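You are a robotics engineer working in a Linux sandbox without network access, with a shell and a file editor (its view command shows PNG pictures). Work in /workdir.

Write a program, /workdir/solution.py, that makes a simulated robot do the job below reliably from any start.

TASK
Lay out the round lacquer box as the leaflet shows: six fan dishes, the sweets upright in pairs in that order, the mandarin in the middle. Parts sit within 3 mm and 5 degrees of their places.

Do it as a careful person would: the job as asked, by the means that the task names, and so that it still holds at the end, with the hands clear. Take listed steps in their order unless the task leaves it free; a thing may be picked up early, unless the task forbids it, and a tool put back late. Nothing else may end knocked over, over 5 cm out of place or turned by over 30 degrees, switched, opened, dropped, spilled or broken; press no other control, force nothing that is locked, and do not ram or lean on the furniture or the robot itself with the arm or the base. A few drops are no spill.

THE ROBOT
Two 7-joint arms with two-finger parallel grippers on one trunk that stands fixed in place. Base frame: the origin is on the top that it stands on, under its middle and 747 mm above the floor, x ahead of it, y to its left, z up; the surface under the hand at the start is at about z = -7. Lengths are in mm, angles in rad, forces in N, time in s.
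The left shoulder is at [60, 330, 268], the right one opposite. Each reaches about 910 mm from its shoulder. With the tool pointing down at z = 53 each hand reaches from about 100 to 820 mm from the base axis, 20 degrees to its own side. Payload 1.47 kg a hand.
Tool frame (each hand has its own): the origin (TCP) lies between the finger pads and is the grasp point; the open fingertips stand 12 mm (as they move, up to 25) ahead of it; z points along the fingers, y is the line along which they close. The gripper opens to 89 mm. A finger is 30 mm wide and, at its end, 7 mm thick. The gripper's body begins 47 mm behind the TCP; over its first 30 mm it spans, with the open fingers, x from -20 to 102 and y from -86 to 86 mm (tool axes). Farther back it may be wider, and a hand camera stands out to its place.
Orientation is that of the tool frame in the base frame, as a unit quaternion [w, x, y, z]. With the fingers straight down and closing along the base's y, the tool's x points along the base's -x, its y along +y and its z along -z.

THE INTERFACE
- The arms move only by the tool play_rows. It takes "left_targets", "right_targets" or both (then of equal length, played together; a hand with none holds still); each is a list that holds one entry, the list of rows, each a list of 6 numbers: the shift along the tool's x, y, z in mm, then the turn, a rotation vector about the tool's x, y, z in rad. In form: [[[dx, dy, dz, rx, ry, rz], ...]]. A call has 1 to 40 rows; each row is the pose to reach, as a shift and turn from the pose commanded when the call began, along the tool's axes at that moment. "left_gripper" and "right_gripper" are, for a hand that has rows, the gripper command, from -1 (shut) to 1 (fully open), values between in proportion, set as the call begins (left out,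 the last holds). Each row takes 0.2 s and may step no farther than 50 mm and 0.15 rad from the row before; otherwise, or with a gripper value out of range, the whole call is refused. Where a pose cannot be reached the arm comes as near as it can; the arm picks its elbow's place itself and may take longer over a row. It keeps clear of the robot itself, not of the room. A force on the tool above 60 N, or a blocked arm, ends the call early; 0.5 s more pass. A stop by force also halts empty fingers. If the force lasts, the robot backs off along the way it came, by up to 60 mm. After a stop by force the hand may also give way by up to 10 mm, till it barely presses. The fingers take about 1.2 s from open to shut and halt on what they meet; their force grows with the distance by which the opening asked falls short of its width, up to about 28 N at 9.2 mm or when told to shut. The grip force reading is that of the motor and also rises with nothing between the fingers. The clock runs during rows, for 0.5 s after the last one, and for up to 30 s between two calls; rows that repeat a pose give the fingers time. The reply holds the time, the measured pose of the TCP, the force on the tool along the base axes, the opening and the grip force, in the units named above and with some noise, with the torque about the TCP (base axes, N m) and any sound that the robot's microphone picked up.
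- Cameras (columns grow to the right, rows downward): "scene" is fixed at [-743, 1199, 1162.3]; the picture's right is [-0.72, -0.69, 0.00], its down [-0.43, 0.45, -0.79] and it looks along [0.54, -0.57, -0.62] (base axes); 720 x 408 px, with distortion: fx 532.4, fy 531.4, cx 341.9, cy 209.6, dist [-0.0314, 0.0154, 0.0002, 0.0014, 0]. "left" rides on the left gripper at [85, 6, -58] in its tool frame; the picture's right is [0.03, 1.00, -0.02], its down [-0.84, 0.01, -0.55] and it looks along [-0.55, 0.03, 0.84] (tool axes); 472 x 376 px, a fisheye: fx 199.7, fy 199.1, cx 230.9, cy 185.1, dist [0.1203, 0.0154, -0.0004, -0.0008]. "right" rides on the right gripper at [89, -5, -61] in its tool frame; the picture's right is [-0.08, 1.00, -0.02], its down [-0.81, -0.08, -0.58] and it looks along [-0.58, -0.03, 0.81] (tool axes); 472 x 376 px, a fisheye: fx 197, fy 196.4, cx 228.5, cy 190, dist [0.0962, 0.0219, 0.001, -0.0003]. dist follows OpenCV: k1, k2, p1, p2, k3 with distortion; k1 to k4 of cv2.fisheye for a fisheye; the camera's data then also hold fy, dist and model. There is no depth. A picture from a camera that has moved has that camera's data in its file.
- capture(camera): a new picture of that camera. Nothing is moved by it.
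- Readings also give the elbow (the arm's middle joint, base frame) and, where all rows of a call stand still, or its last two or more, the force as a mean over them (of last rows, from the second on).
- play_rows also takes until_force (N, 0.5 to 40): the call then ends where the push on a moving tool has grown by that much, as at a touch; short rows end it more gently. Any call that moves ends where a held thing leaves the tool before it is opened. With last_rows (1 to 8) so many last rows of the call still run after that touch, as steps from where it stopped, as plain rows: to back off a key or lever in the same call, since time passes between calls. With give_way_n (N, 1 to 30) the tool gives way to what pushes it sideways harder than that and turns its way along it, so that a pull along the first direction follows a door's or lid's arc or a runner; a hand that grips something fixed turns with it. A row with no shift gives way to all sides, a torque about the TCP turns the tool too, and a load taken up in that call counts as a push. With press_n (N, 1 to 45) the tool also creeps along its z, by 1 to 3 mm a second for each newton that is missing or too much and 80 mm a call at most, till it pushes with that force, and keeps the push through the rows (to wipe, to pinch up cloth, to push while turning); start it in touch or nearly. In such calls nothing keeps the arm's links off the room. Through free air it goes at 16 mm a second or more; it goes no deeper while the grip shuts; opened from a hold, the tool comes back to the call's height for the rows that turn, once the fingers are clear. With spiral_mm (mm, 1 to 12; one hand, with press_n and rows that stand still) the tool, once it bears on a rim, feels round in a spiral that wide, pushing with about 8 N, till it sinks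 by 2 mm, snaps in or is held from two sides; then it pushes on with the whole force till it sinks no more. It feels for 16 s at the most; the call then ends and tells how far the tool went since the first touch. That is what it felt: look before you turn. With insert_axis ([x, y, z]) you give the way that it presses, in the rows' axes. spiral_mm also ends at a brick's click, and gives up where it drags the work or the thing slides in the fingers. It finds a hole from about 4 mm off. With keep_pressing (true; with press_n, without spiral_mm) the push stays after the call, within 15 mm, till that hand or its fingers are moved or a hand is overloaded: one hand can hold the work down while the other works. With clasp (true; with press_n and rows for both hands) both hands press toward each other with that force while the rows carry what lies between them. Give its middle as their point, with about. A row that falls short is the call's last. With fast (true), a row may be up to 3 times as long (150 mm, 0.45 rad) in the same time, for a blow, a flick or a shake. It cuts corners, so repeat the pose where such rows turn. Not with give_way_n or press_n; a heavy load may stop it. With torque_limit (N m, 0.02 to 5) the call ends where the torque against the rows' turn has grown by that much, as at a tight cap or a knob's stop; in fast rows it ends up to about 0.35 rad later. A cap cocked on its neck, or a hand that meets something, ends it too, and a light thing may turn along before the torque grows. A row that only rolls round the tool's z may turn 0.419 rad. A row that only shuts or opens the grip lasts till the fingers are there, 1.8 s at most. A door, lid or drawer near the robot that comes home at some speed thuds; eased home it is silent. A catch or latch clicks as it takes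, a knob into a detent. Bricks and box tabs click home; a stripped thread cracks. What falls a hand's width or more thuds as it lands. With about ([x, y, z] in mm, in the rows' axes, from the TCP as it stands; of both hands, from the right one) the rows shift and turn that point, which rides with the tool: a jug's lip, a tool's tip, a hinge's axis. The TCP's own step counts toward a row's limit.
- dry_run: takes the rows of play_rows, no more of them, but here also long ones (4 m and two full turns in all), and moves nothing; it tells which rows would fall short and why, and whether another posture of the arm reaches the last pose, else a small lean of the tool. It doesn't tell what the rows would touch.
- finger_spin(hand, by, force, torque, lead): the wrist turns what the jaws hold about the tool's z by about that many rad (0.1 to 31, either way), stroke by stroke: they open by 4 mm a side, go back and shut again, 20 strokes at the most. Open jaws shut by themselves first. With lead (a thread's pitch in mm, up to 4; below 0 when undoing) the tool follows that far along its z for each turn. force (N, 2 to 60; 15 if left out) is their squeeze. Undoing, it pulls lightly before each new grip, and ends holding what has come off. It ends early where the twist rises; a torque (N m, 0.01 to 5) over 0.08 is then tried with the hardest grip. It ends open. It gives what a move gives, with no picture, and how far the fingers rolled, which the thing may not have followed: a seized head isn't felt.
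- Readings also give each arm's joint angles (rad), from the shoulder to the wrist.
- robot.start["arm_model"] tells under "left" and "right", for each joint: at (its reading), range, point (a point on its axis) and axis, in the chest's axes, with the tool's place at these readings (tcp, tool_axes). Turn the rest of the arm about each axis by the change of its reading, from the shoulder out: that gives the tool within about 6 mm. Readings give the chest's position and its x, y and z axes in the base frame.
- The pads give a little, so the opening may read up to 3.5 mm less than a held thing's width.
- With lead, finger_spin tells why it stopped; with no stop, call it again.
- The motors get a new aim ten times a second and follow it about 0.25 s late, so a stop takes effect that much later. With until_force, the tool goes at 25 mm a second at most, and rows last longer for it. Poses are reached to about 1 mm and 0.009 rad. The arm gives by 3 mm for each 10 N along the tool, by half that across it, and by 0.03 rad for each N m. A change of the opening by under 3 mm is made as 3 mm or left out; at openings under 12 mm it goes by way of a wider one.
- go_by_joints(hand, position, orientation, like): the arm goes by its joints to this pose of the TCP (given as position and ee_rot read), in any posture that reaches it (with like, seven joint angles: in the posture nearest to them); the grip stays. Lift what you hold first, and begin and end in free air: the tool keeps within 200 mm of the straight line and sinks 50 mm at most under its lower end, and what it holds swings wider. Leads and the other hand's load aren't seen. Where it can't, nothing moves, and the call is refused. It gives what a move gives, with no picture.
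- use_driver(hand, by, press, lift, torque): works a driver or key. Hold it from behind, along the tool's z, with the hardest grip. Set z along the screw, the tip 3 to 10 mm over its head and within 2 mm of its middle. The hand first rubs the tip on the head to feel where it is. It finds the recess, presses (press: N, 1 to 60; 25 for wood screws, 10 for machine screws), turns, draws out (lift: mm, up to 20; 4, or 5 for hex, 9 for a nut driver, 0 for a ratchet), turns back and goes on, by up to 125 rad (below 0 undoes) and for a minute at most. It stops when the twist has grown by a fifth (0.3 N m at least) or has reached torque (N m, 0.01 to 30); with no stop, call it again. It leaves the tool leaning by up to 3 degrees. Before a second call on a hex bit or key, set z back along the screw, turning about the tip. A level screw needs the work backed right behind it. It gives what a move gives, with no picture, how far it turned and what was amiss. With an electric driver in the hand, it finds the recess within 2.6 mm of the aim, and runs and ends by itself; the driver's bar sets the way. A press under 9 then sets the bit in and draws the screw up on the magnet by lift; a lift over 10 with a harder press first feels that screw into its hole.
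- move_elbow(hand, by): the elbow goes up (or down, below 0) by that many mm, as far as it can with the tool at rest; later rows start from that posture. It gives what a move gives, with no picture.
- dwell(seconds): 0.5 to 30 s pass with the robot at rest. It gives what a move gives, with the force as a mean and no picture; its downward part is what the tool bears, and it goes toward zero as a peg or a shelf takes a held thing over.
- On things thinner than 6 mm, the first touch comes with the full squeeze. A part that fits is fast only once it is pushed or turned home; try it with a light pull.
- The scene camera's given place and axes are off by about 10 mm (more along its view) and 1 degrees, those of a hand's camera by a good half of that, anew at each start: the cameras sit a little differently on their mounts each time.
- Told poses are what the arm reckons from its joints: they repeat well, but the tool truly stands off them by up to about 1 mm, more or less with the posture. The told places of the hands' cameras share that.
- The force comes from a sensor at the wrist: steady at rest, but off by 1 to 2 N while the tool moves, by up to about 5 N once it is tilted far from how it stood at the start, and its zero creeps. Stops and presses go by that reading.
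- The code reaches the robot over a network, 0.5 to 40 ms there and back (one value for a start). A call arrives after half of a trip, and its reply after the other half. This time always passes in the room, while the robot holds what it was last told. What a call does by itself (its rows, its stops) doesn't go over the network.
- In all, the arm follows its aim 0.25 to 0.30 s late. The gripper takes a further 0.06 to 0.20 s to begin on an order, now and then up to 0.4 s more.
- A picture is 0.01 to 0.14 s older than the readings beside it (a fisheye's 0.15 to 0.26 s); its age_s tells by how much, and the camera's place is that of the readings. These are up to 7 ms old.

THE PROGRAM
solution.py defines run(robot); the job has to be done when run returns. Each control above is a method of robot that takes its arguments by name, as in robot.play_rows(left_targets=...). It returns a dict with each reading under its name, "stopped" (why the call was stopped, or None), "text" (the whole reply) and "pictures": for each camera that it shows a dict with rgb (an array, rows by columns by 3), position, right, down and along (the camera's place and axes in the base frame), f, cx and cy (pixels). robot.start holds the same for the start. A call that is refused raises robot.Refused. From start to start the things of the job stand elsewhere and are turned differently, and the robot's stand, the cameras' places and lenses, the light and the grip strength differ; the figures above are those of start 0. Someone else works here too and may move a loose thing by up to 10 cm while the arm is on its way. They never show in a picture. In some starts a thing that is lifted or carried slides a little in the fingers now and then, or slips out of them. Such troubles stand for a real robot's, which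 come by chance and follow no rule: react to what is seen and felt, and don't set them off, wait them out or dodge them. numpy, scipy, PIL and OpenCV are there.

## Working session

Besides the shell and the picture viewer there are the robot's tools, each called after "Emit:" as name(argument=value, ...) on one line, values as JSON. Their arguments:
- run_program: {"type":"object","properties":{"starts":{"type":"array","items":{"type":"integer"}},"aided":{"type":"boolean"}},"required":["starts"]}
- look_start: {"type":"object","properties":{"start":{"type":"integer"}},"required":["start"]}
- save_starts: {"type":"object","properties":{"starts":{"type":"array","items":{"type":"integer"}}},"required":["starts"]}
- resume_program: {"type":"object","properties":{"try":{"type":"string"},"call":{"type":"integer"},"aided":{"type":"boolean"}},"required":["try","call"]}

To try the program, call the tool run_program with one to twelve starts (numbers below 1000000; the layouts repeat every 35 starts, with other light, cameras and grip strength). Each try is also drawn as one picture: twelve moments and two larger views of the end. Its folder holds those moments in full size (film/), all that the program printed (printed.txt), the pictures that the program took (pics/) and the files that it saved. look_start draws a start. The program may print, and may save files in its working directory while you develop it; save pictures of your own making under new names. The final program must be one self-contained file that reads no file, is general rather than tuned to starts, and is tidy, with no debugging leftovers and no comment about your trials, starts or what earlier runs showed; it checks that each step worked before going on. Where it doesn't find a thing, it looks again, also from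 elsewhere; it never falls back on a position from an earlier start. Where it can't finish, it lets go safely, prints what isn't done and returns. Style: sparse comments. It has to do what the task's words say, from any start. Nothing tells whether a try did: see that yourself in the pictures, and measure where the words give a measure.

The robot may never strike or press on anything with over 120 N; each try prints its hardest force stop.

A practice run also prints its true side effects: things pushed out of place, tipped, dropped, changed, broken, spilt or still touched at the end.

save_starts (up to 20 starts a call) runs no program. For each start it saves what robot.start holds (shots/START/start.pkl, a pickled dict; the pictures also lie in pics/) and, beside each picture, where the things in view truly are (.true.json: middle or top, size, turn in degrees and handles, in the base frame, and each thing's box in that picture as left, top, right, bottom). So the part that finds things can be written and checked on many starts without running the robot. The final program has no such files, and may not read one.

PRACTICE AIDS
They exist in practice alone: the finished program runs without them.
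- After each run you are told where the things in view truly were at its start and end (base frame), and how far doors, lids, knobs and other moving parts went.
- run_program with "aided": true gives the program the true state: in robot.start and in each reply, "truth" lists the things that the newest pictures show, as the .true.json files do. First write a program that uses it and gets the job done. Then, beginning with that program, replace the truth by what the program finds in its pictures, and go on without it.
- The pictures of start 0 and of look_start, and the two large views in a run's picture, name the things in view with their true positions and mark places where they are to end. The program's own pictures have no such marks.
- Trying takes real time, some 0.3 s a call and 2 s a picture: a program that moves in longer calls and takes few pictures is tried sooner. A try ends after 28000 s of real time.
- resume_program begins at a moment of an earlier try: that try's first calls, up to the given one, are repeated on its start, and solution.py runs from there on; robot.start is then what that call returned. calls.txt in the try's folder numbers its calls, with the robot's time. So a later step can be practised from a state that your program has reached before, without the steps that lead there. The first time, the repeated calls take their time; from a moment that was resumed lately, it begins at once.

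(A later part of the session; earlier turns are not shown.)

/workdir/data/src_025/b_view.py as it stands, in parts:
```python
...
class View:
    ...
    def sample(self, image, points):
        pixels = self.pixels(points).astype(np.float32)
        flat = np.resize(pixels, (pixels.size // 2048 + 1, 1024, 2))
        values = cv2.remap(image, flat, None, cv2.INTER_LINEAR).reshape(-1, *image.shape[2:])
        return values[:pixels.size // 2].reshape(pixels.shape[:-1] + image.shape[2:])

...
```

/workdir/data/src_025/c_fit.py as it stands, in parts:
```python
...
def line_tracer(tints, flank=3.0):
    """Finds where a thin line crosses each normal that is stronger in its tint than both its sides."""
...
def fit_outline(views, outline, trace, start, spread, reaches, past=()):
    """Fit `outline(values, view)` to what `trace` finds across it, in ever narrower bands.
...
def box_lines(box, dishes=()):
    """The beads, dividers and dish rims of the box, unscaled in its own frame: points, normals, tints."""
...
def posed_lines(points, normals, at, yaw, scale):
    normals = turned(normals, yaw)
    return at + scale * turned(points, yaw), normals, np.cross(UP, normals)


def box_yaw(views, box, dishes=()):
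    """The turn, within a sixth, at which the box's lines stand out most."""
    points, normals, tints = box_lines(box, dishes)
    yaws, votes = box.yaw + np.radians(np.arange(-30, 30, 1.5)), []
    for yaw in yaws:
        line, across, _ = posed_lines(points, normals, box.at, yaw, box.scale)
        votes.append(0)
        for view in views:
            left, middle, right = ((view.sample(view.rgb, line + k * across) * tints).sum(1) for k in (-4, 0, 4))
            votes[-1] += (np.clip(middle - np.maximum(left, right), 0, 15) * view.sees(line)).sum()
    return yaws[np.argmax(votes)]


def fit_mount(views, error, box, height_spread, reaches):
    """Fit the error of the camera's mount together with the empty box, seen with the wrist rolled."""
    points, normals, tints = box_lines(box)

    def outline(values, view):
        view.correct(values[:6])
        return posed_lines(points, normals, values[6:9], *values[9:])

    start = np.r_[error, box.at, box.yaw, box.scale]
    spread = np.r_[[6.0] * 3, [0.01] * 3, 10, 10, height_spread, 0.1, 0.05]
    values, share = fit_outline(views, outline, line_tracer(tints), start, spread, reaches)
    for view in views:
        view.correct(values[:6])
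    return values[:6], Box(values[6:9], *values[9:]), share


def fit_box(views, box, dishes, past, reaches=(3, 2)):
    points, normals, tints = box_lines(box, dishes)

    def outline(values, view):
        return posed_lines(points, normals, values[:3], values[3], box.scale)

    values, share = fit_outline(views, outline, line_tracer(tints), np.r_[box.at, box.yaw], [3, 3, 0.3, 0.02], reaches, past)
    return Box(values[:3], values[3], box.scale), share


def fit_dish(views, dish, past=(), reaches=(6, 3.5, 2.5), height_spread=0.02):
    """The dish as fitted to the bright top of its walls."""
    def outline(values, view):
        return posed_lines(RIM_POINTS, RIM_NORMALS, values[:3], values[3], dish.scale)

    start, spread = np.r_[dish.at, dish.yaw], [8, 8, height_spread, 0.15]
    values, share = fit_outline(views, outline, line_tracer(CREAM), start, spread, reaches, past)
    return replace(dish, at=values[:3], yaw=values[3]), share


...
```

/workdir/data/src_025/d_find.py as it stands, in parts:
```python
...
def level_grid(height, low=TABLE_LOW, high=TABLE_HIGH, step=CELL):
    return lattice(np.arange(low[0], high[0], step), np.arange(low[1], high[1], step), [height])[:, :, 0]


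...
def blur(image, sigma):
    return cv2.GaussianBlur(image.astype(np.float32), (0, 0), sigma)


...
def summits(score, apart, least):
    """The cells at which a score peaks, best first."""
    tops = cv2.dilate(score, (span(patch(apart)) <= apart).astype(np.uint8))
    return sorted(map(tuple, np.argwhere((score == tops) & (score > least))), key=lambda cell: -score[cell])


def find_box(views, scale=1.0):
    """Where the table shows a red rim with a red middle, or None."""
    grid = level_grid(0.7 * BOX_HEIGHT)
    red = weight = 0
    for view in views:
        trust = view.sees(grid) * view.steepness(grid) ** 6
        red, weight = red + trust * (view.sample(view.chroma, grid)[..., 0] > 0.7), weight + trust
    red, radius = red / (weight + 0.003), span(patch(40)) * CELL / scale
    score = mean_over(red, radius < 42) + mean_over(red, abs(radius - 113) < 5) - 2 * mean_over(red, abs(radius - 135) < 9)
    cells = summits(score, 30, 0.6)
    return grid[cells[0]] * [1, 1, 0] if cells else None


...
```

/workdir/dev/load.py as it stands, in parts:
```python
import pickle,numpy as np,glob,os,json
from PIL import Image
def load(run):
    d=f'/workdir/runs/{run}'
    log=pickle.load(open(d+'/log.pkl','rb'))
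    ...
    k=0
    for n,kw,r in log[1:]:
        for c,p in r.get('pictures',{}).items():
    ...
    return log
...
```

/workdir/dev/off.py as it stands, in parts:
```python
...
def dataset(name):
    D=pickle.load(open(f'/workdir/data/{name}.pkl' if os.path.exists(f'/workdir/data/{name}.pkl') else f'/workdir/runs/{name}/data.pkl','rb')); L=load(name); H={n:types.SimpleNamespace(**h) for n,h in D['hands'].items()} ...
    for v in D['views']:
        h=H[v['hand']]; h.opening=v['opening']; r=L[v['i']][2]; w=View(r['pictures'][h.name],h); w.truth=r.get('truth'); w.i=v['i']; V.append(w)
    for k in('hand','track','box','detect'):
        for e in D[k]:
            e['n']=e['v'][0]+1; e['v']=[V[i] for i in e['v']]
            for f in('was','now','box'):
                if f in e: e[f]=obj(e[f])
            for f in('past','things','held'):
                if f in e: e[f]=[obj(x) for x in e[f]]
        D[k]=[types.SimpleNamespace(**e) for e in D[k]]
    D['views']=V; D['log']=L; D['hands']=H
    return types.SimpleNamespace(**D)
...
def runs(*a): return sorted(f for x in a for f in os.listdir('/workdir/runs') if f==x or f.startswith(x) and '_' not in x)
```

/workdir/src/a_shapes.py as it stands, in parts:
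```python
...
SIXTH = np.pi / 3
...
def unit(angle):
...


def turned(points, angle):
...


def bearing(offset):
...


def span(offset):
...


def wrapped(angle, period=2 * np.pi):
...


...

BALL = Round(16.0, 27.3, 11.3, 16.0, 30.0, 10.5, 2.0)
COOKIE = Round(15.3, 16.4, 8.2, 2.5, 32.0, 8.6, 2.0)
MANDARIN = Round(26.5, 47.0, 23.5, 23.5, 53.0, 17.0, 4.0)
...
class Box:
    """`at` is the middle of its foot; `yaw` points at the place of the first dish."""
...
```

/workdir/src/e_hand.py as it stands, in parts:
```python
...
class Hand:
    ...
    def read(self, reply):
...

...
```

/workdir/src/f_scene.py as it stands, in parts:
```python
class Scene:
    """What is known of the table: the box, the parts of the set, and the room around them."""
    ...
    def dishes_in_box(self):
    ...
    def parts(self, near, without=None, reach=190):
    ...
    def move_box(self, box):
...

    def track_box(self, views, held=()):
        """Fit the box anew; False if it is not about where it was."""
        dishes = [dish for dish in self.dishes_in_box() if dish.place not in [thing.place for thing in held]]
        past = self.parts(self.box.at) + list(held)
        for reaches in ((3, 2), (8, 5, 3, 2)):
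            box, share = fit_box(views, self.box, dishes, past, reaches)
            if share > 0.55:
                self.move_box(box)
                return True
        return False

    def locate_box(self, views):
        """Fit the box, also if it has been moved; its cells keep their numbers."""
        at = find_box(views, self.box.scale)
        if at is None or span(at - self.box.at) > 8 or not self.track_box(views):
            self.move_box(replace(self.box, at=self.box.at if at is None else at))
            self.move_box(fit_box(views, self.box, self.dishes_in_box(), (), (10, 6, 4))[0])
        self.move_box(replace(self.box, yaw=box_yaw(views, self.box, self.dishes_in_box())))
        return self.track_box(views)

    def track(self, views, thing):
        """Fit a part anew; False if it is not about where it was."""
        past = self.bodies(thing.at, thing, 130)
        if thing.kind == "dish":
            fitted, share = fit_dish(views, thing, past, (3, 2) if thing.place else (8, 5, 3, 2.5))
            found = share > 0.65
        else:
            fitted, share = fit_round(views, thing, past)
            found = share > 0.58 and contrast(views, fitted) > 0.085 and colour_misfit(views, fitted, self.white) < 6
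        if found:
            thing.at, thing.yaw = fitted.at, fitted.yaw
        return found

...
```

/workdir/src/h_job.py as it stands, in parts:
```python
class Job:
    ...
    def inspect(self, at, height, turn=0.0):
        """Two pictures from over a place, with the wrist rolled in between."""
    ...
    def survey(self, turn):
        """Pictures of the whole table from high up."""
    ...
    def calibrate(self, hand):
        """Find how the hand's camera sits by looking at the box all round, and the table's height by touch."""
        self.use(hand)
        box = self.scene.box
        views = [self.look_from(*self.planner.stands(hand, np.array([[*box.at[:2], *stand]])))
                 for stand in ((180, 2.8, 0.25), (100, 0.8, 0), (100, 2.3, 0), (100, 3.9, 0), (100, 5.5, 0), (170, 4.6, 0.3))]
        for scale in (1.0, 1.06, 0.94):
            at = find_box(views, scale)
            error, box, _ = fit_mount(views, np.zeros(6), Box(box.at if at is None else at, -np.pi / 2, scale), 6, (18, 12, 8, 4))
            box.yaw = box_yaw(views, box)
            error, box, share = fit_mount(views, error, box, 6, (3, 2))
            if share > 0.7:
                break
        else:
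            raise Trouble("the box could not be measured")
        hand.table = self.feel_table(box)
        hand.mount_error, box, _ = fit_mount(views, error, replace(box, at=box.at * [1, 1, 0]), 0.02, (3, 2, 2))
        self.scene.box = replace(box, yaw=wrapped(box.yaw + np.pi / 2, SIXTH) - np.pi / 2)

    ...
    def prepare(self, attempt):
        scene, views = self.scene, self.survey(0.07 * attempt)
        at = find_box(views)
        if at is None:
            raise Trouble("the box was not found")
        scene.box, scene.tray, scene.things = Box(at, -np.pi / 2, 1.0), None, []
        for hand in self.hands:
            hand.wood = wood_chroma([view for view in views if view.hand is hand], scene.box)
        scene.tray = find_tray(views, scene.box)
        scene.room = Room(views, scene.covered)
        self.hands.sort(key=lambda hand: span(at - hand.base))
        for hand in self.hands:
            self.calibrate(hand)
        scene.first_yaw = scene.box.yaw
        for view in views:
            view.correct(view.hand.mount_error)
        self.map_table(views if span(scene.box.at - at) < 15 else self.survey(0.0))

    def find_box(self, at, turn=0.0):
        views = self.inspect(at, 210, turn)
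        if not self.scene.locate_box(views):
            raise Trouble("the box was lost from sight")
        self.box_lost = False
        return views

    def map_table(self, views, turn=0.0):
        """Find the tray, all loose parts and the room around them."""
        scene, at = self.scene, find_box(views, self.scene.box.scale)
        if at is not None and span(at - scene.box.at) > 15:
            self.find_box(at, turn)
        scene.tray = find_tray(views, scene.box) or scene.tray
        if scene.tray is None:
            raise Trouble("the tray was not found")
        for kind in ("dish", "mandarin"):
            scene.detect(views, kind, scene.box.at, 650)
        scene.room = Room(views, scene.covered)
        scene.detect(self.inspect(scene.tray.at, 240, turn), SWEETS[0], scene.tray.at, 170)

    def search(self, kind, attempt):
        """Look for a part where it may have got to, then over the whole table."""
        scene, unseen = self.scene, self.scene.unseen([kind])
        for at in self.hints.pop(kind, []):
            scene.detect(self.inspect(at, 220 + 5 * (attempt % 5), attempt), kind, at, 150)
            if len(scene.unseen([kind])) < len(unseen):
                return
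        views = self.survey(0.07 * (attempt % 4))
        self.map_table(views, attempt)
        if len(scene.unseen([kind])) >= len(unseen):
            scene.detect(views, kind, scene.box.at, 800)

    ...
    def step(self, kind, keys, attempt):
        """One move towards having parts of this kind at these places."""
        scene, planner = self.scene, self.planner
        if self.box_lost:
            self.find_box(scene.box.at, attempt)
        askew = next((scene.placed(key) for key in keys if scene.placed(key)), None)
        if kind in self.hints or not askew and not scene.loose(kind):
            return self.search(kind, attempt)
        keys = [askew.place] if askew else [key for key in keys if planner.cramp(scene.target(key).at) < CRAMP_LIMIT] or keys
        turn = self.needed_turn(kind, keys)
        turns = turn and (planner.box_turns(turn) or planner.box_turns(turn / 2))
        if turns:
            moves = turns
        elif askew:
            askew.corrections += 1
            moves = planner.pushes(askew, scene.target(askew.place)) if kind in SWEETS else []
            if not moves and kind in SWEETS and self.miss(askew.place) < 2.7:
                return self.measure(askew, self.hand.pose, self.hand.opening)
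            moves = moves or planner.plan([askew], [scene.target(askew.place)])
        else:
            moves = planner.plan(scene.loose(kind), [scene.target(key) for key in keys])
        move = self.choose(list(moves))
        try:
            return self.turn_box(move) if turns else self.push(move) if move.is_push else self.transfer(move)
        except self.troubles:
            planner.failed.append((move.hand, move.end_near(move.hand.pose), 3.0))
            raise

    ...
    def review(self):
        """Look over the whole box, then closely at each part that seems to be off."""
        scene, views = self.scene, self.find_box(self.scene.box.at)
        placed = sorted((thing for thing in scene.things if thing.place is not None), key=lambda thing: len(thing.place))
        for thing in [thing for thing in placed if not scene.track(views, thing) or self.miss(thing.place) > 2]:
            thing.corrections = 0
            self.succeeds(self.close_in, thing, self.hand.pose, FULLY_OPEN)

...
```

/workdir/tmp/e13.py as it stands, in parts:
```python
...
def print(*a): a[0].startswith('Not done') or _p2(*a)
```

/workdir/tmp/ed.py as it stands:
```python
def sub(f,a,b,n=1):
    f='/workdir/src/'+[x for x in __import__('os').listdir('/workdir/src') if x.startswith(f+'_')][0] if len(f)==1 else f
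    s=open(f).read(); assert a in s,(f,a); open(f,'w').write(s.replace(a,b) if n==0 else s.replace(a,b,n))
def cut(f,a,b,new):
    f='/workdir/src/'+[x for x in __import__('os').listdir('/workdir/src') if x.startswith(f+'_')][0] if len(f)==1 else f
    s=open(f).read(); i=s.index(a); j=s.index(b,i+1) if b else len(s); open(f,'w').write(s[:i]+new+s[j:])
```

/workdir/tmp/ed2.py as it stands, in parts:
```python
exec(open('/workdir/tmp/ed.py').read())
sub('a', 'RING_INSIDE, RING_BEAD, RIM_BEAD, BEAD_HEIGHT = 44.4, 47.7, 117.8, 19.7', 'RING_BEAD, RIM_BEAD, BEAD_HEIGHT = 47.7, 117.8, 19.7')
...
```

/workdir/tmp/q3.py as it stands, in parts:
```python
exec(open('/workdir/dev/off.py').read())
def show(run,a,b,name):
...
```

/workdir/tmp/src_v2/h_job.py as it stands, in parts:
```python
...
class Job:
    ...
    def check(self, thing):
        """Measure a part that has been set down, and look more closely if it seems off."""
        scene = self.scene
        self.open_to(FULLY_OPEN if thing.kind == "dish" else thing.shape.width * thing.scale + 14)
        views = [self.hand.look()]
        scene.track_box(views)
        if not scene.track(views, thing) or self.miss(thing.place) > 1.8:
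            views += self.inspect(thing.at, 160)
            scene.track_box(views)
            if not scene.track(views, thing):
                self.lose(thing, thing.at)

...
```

View /workdir/tmp/b.png

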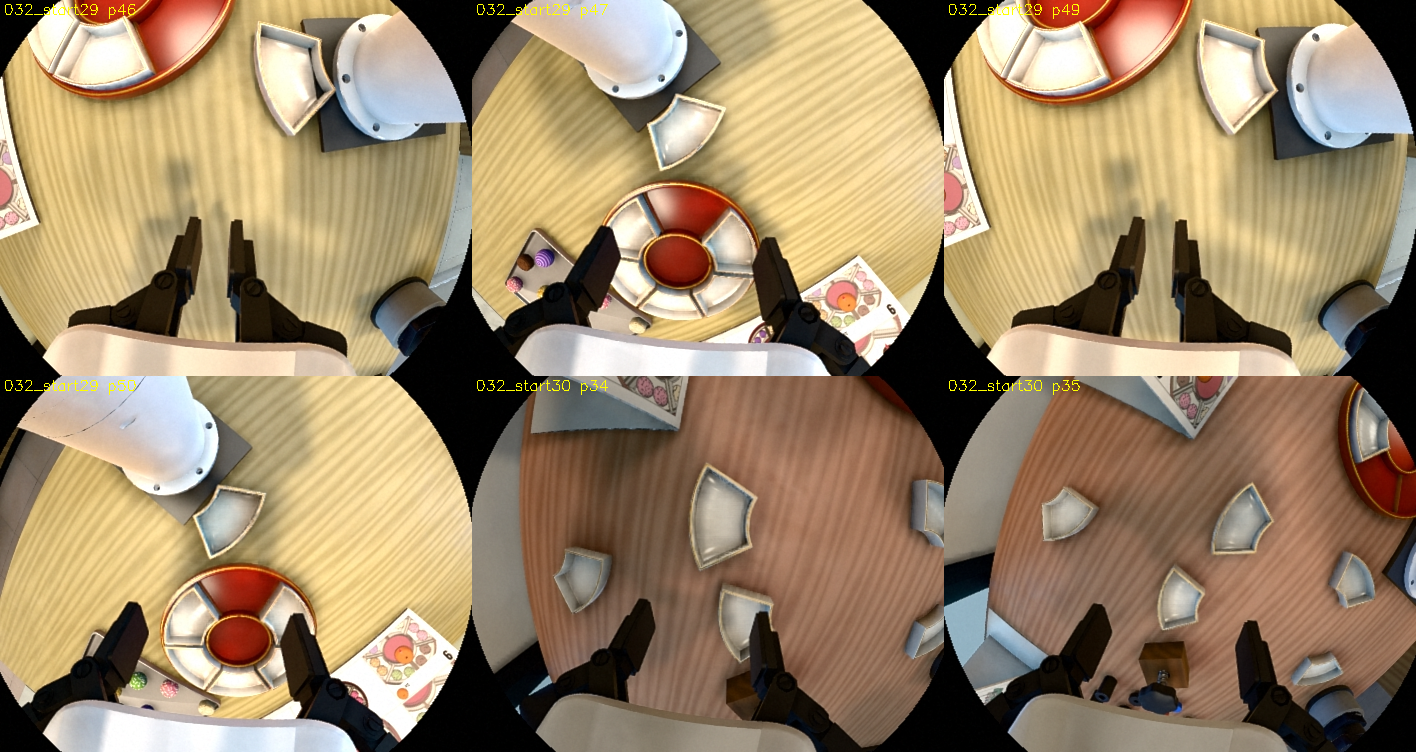

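```bash
cd /workdir && cat > tmp/ed3.py <<'E'
exec(open('/workdir/tmp/ed.py').read())
sub('a', '30.0, 10.5, 2.0)', '30.0, 10.5, 4.0)')
sub('a', '32.0, 8.6, 2.0)', '32.0, 8.6, 4.0)')
cut('c', 'def box_yaw(', 'def fit_mount(', '')
cut('c', 'def fit_box(', 'def fit_dish(', '''def fit_box(views, box, lines, past=(), reaches=(3, 2)):
    points, normals, tints = lines

    def outline(values, view):
        return posed_lines(points, normals, values[:3], values[3], box.scale)

    values, share = fit_outline(views, outline, line_tracer(tints), np.r_[box.at, box.yaw], [3, 3, 0.3, 0.02], reaches, past)
    return Box(values[:3], values[3], box.scale), share


def seek_box(views, box, lines, turns, past=()):
    """Fits from a rough place and from several turns, as one wall is easily taken for the next."""
    at = fit_box(views, box, lines, past, (10, 6, 4))[0].at
    return [fit_box(views, Box(at, box.yaw + turn, box.scale), lines, past, (4, 3, 2)) for turn in np.radians(turns)]


def best_fit(fits):
    return max(fits, key=lambda fit: fit[1])


''')
cut('d', 'def find_box(', '    grid = level_grid(0.7', '''def find_box(views, scale=1.0):
    """Places where the table shows a red rim with a red middle, best first."""
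''')
sub('d', '''    cells = summits(score, 30, 0.6)
    return grid[cells[0]] * [1, 1, 0] if cells else None''', '''    return [grid[cell] * [1, 1, 0] for cell in summits(score, 8, 0.6)[:4]]''')
cut('f', '    def track_box(', '    def track(', '''    def track_box(self, views, held=()):
        """Fit the box anew; False if it is not about where it was."""
        dishes = [dish for dish in self.dishes_in_box() if dish.place not in [thing.place for thing in held]]
        lines, past = box_lines(self.box, dishes), self.parts(self.box.at) + list(held)
        box, share = fit_box(views, self.box, lines, past)
        if share < 0.85:
            box, share = best_fit([(box, share + 0.02)] + seek_box(views, self.box, lines, (-6, -3, 0, 3, 6), past))
        if share > 0.6:
            self.move_box(box)
        return share > 0.6

    def locate_box(self, views):
        """Fit the box, also if it has been moved; its cells keep their numbers."""
        lines, fits = box_lines(self.box, self.dishes_in_box()), []
        for at in [self.box.at] + find_box(views, self.box.scale):
            fits += seek_box(views, replace(self.box, at=at), lines, range(-24, 25, 4))
        box, share = best_fit(fits)
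        if share > 0.5:
            self.move_box(box)
        return self.track_box(views)

''')
cut('h', '            at = find_box(views, scale)\n', '            error, box, share = fit_mount', '''            rough = Box((find_box(views, scale) + [box.at])[0], -np.pi / 2, scale)
            error, box, _ = fit_mount(views, np.zeros(6), rough, 6, (18, 12, 8, 4))
            box, _ = best_fit(seek_box(views, box, box_lines(box), range(-28, 29, 4)))
''')
sub('h', '''        at = find_box(views)
        if at is None:''', '''        at = next(iter(find_box(views)), None)
        if at is None:''')
sub('h', '''        scene, at = self.scene, find_box(views, self.scene.box.scale)
        if at is not None and span(at - scene.box.at) > 15:
            self.find_box(at, turn)
''', '''        scene = self.scene
        for at in find_box(views, scene.box.scale)[:1]:
            if span(at - scene.box.at) > 15:
                self.find_box((at + scene.box.at) / 2, turn)
''')
E
python tmp/ed3.py; cat > tmp/h4.py <<'E'
exec(open('/workdir/dev/off.py').read())
import copy,time
rng=np.random.default_rng(0); n=bad=0; T=0; n2=bad2=fail2=0; fp=[]
for name in runs(*sys.argv[1:]):
    D=dataset(name)
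    for e in D.box:
        if not e.true or not e.ok and len(e.v)<2: continue
        true=Box(e.true[0]*[1,1,0],e.was.yaw+wrapped(e.true[1]-e.was.yaw,SIXTH),e.was.scale)
        def sc(d,y):
            S=Scene(); S.box=copy.deepcopy(e.was); S.things=copy.deepcopy(e.things); S.move_box(Box(true.at+d*unit(rng.uniform(0,7)),true.yaw+np.radians(y),true.scale)); return S
        def err(S): return span(S.box.at-true.at),abs(np.degrees(S.box.yaw-true.yaw))
        if len(e.v)==2 and rng.random()<.6 or not e.held and rng.random()<.04:
            S=sc(rng.uniform(20,100),rng.uniform(-15,15)); t=time.time(); ok=S.locate_box(e.v); T+=time.time()-t; n+=1
            if not ok or err(S)[0]>3 or err(S)[1]>2.2: bad+=1; print('locate',name,e.n,len(e.v),ok,np.array(err(S)))
        elif rng.random()<.25:
            S=sc(rng.uniform(0,12),rng.uniform(-8,8)); ok=S.track_box(e.v,e.held); n2+=1; fail2+=not ok
            if ok and (err(S)[0]>3 or err(S)[1]>2.2): bad2+=1; print('track',name,e.n,len(e.v),ok,np.array(err(S)))
            S=sc(rng.uniform(12,60),0); ok=S.track_box(e.v,e.held)
            if ok and (err(S)[0]>3 or err(S)[1]>2.2): print('FALSE',name,e.n,np.array(err(S)))
print(n,bad,T/n,'track',n2,bad2,fail2)
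E
export OMP_NUM_THREADS=1; (timeout 560 python tmp/h4.py 032_start15 032_start11 032_start23 032_start30 > tmp/o1.txt 2>&1 &  timeout 560 python tmp/h4.py 024 025_start13 025_start15 025_start33 025_start10 > tmp/o2.txt 2>&1; wait); tail -n 20 tmp/o1.txt tmp/o2.txt
```

```text
==> tmp/o1.txt <==
locate 032_start15 165 1 False [49.97  0.8 ]
locate 032_start15 176 1 False [77.69  5.3 ]
track 032_start15 178 1 True [0.54 3.84]
locate 032_start15 179 2 False [54.16  3.71]
locate 032_start23 89 2 False [43.88 14.29]
locate 032_start30 55 2 False [73.28  8.02]
locate 032_start30 74 2 False [61.28  0.51]
47 6 0.935642937396435 track 71 1 2

==> tmp/o2.txt <==
locate 024_start0 112 2 False [50.46  2.11]
locate 024_start4 127 2 False [65.26 14.57]
locate 024_start7 75 1 False [34.63  2.37]
locate 024_start7 114 2 False [83.2   1.05]
locate 025_start10 87 1 False [73.28  8.02]
locate 025_start10 117 2 False [65.39  4.36]
locate 025_start15 58 1 False [82.71  3.48]
locate 025_start15 134 2 False [27.05 13.44]
locate 025_start33 102 2 False [72.51 14.64]
locate 025_start33 104 1 False [65.85  8.62]
23 10 0.6619498937026315 track 113 0 0
```

```bash
cd /workdir && cat > tmp/ed4.py <<'E'
exec(open('/workdir/tmp/ed.py').read())
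cut('d', 'def find_box(', '    grid = level_grid(0.7', '''def find_box(views, scale=1.0):
    """Where the table shows a red rim with a red middle, or None."""
''')
sub('d', '''    return [grid[cell] * [1, 1, 0] for cell in summits(score, 8, 0.6)[:4]]
''', '''    cells = summits(score, 30, 0.6)
    return grid[cells[0]] * [1, 1, 0] if cells else None


def box_spots(views, box, lines):
    """The places near its old one at which the lines of the box stand out most."""
    grid, votes = level_grid(0, box.at - 130, box.at + 130, 2.5), 0
    points, across, _ = posed_lines(*lines[:2], 0, box.yaw, box.scale)
    for view, (point, normal, tint) in product(views, list(zip(points, across, lines[2]))[::2]):
        left, middle, right = (view.sample(view.rgb, grid + point + k * normal) @ tint for k in (-4, 0, 4))
        votes = votes + np.clip(middle - np.maximum(left, right), 0, 15)
    return [grid[cell] for cell in summits(blur(votes, 0.7), 6, 0)[:3]]
''')
sub('f', 'for at in [self.box.at] + find_box(views, self.box.scale):', 'for at in box_spots(views, self.box, lines):')
sub('h', '''            rough = Box((find_box(views, scale) + [box.at])[0], -np.pi / 2, scale)
            error, box, _ = fit_mount(views, np.zeros(6), rough, 6, (18, 12, 8, 4))
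''', '''            at = find_box(views, scale)
            error, box, _ = fit_mount(views, np.zeros(6), Box(box.at if at is None else at, -np.pi / 2, scale), 6, (18, 12, 8, 4))
''')
sub('h', 'at = next(iter(find_box(views)), None)', 'at = find_box(views)')
sub('h', '''        for at in find_box(views, scene.box.scale)[:1]:
            if span(at - scene.box.at) > 15:
                self.find_box((at + scene.box.at) / 2, turn)
''', '')
sub('h', '''    def find_box(self, at, turn=0.0):
        views = self.inspect(at, 210, turn)
''', '''    def find_box(self, turn=0.0):
        views = self.inspect(self.scene.box.at, 210, turn)
''')
sub('h', '''        views = self.survey(0.07 * (attempt % 4))
''', '''        self.find_box(attempt)
        views = self.survey(0.07 * (attempt % 4))
''')
sub('h', 'self.find_box(scene.box.at, attempt)', 'self.find_box(attempt)')
sub('h', 'self.find_box(self.scene.box.at)', 'self.find_box()')
E
python tmp/ed4.py; export OMP_NUM_THREADS=1; (timeout 560 python tmp/h4.py 032 > tmp/o1.txt 2>&1 &  timeout 560 python tmp/h4.py 024 025 > tmp/o2.txt 2>&1; wait); tail -n 20 tmp/o1.txt tmp/o2.txt
```

```text
==> tmp/o1.txt <==
track 032_start15 178 1 True [0.54 3.84]
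62 0 1.6157558694962533 track 126 1 4

==> tmp/o2.txt <==
track 025_start10 36 1 True [1.78 5.63]
30 0 1.2697837193806967 track 196 1 2
```

```bash
cd /workdir && cat > tmp/h5.py <<'E'
exec(open('/workdir/dev/off.py').read())
R={}
for name in runs(*sys.argv[1:]):
    D=pickle.load(open(f'/workdir/data/{name}.pkl','rb')); B={e['v'][0]:e for e in D['box'] if e['ok'] and e['true'] and len(e['v'])==1}
    last={}
    for e in D['track']:
        if e['ok'] and len(e['v'])==1 and e['now']['place']: last[e['v'][0]]=e
    for v,e in last.items():
        if v in B and e['true']:
            b=B[v]; y=bearing(e['now']['at']-b['now']['at']); a=turned(e['now']['at']-e['true'][0],-y); c=turned(b['now']['at']-b['true'][0],-y)
            if span(a)<4 and span(c)<4: R.setdefault(e['now']['kind'],[]).append(np.r_[a,c])
for k,v in R.items(): v=np.array(v); print(k[:6],len(v),v.mean(0),v.std(0),'diff sd',(v[:,:2]-v[:,3:5]).std(0))
E
python tmp/h5.py 024 025 032
```

```text
dish 146 [ 0.03 -0.19 -0.2  -0.18 -0.52  0.09] [0.59 0.55 0.84 0.64 0.67 1.  ] diff sd [0.57 0.5 ]
sesame 120 [ 0.19 -0.2  -0.38 -0.3  -0.61 -0.17] [0.62 0.6  0.74 0.53 0.46 0.96] diff sd [0.65 0.64]
green  121 [-0.14 -0.13 -0.24 -0.41 -0.54  0.02] [0.68 0.83 0.77 0.52 0.49 0.89] diff sd [0.58 0.73]
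cocoa  124 [ 0.12  0.01  0.02 -0.2  -0.42  0.23] [0.58 0.67 0.61 0.45 0.55 0.68] diff sd [0.56 0.53]
rose c 107 [-0.04  0.05 -0.26 -0.37 -0.29 -0.01] [0.66 0.63 0.66 0.52 0.39 0.91] diff sd [0.52 0.64]
almond 72 [ 0.11 -0.02 -0.32 -0.15 -0.31  0.02] [0.68 0.86 0.46 0.49 0.54 0.66] diff sd [0.61 0.57]
```

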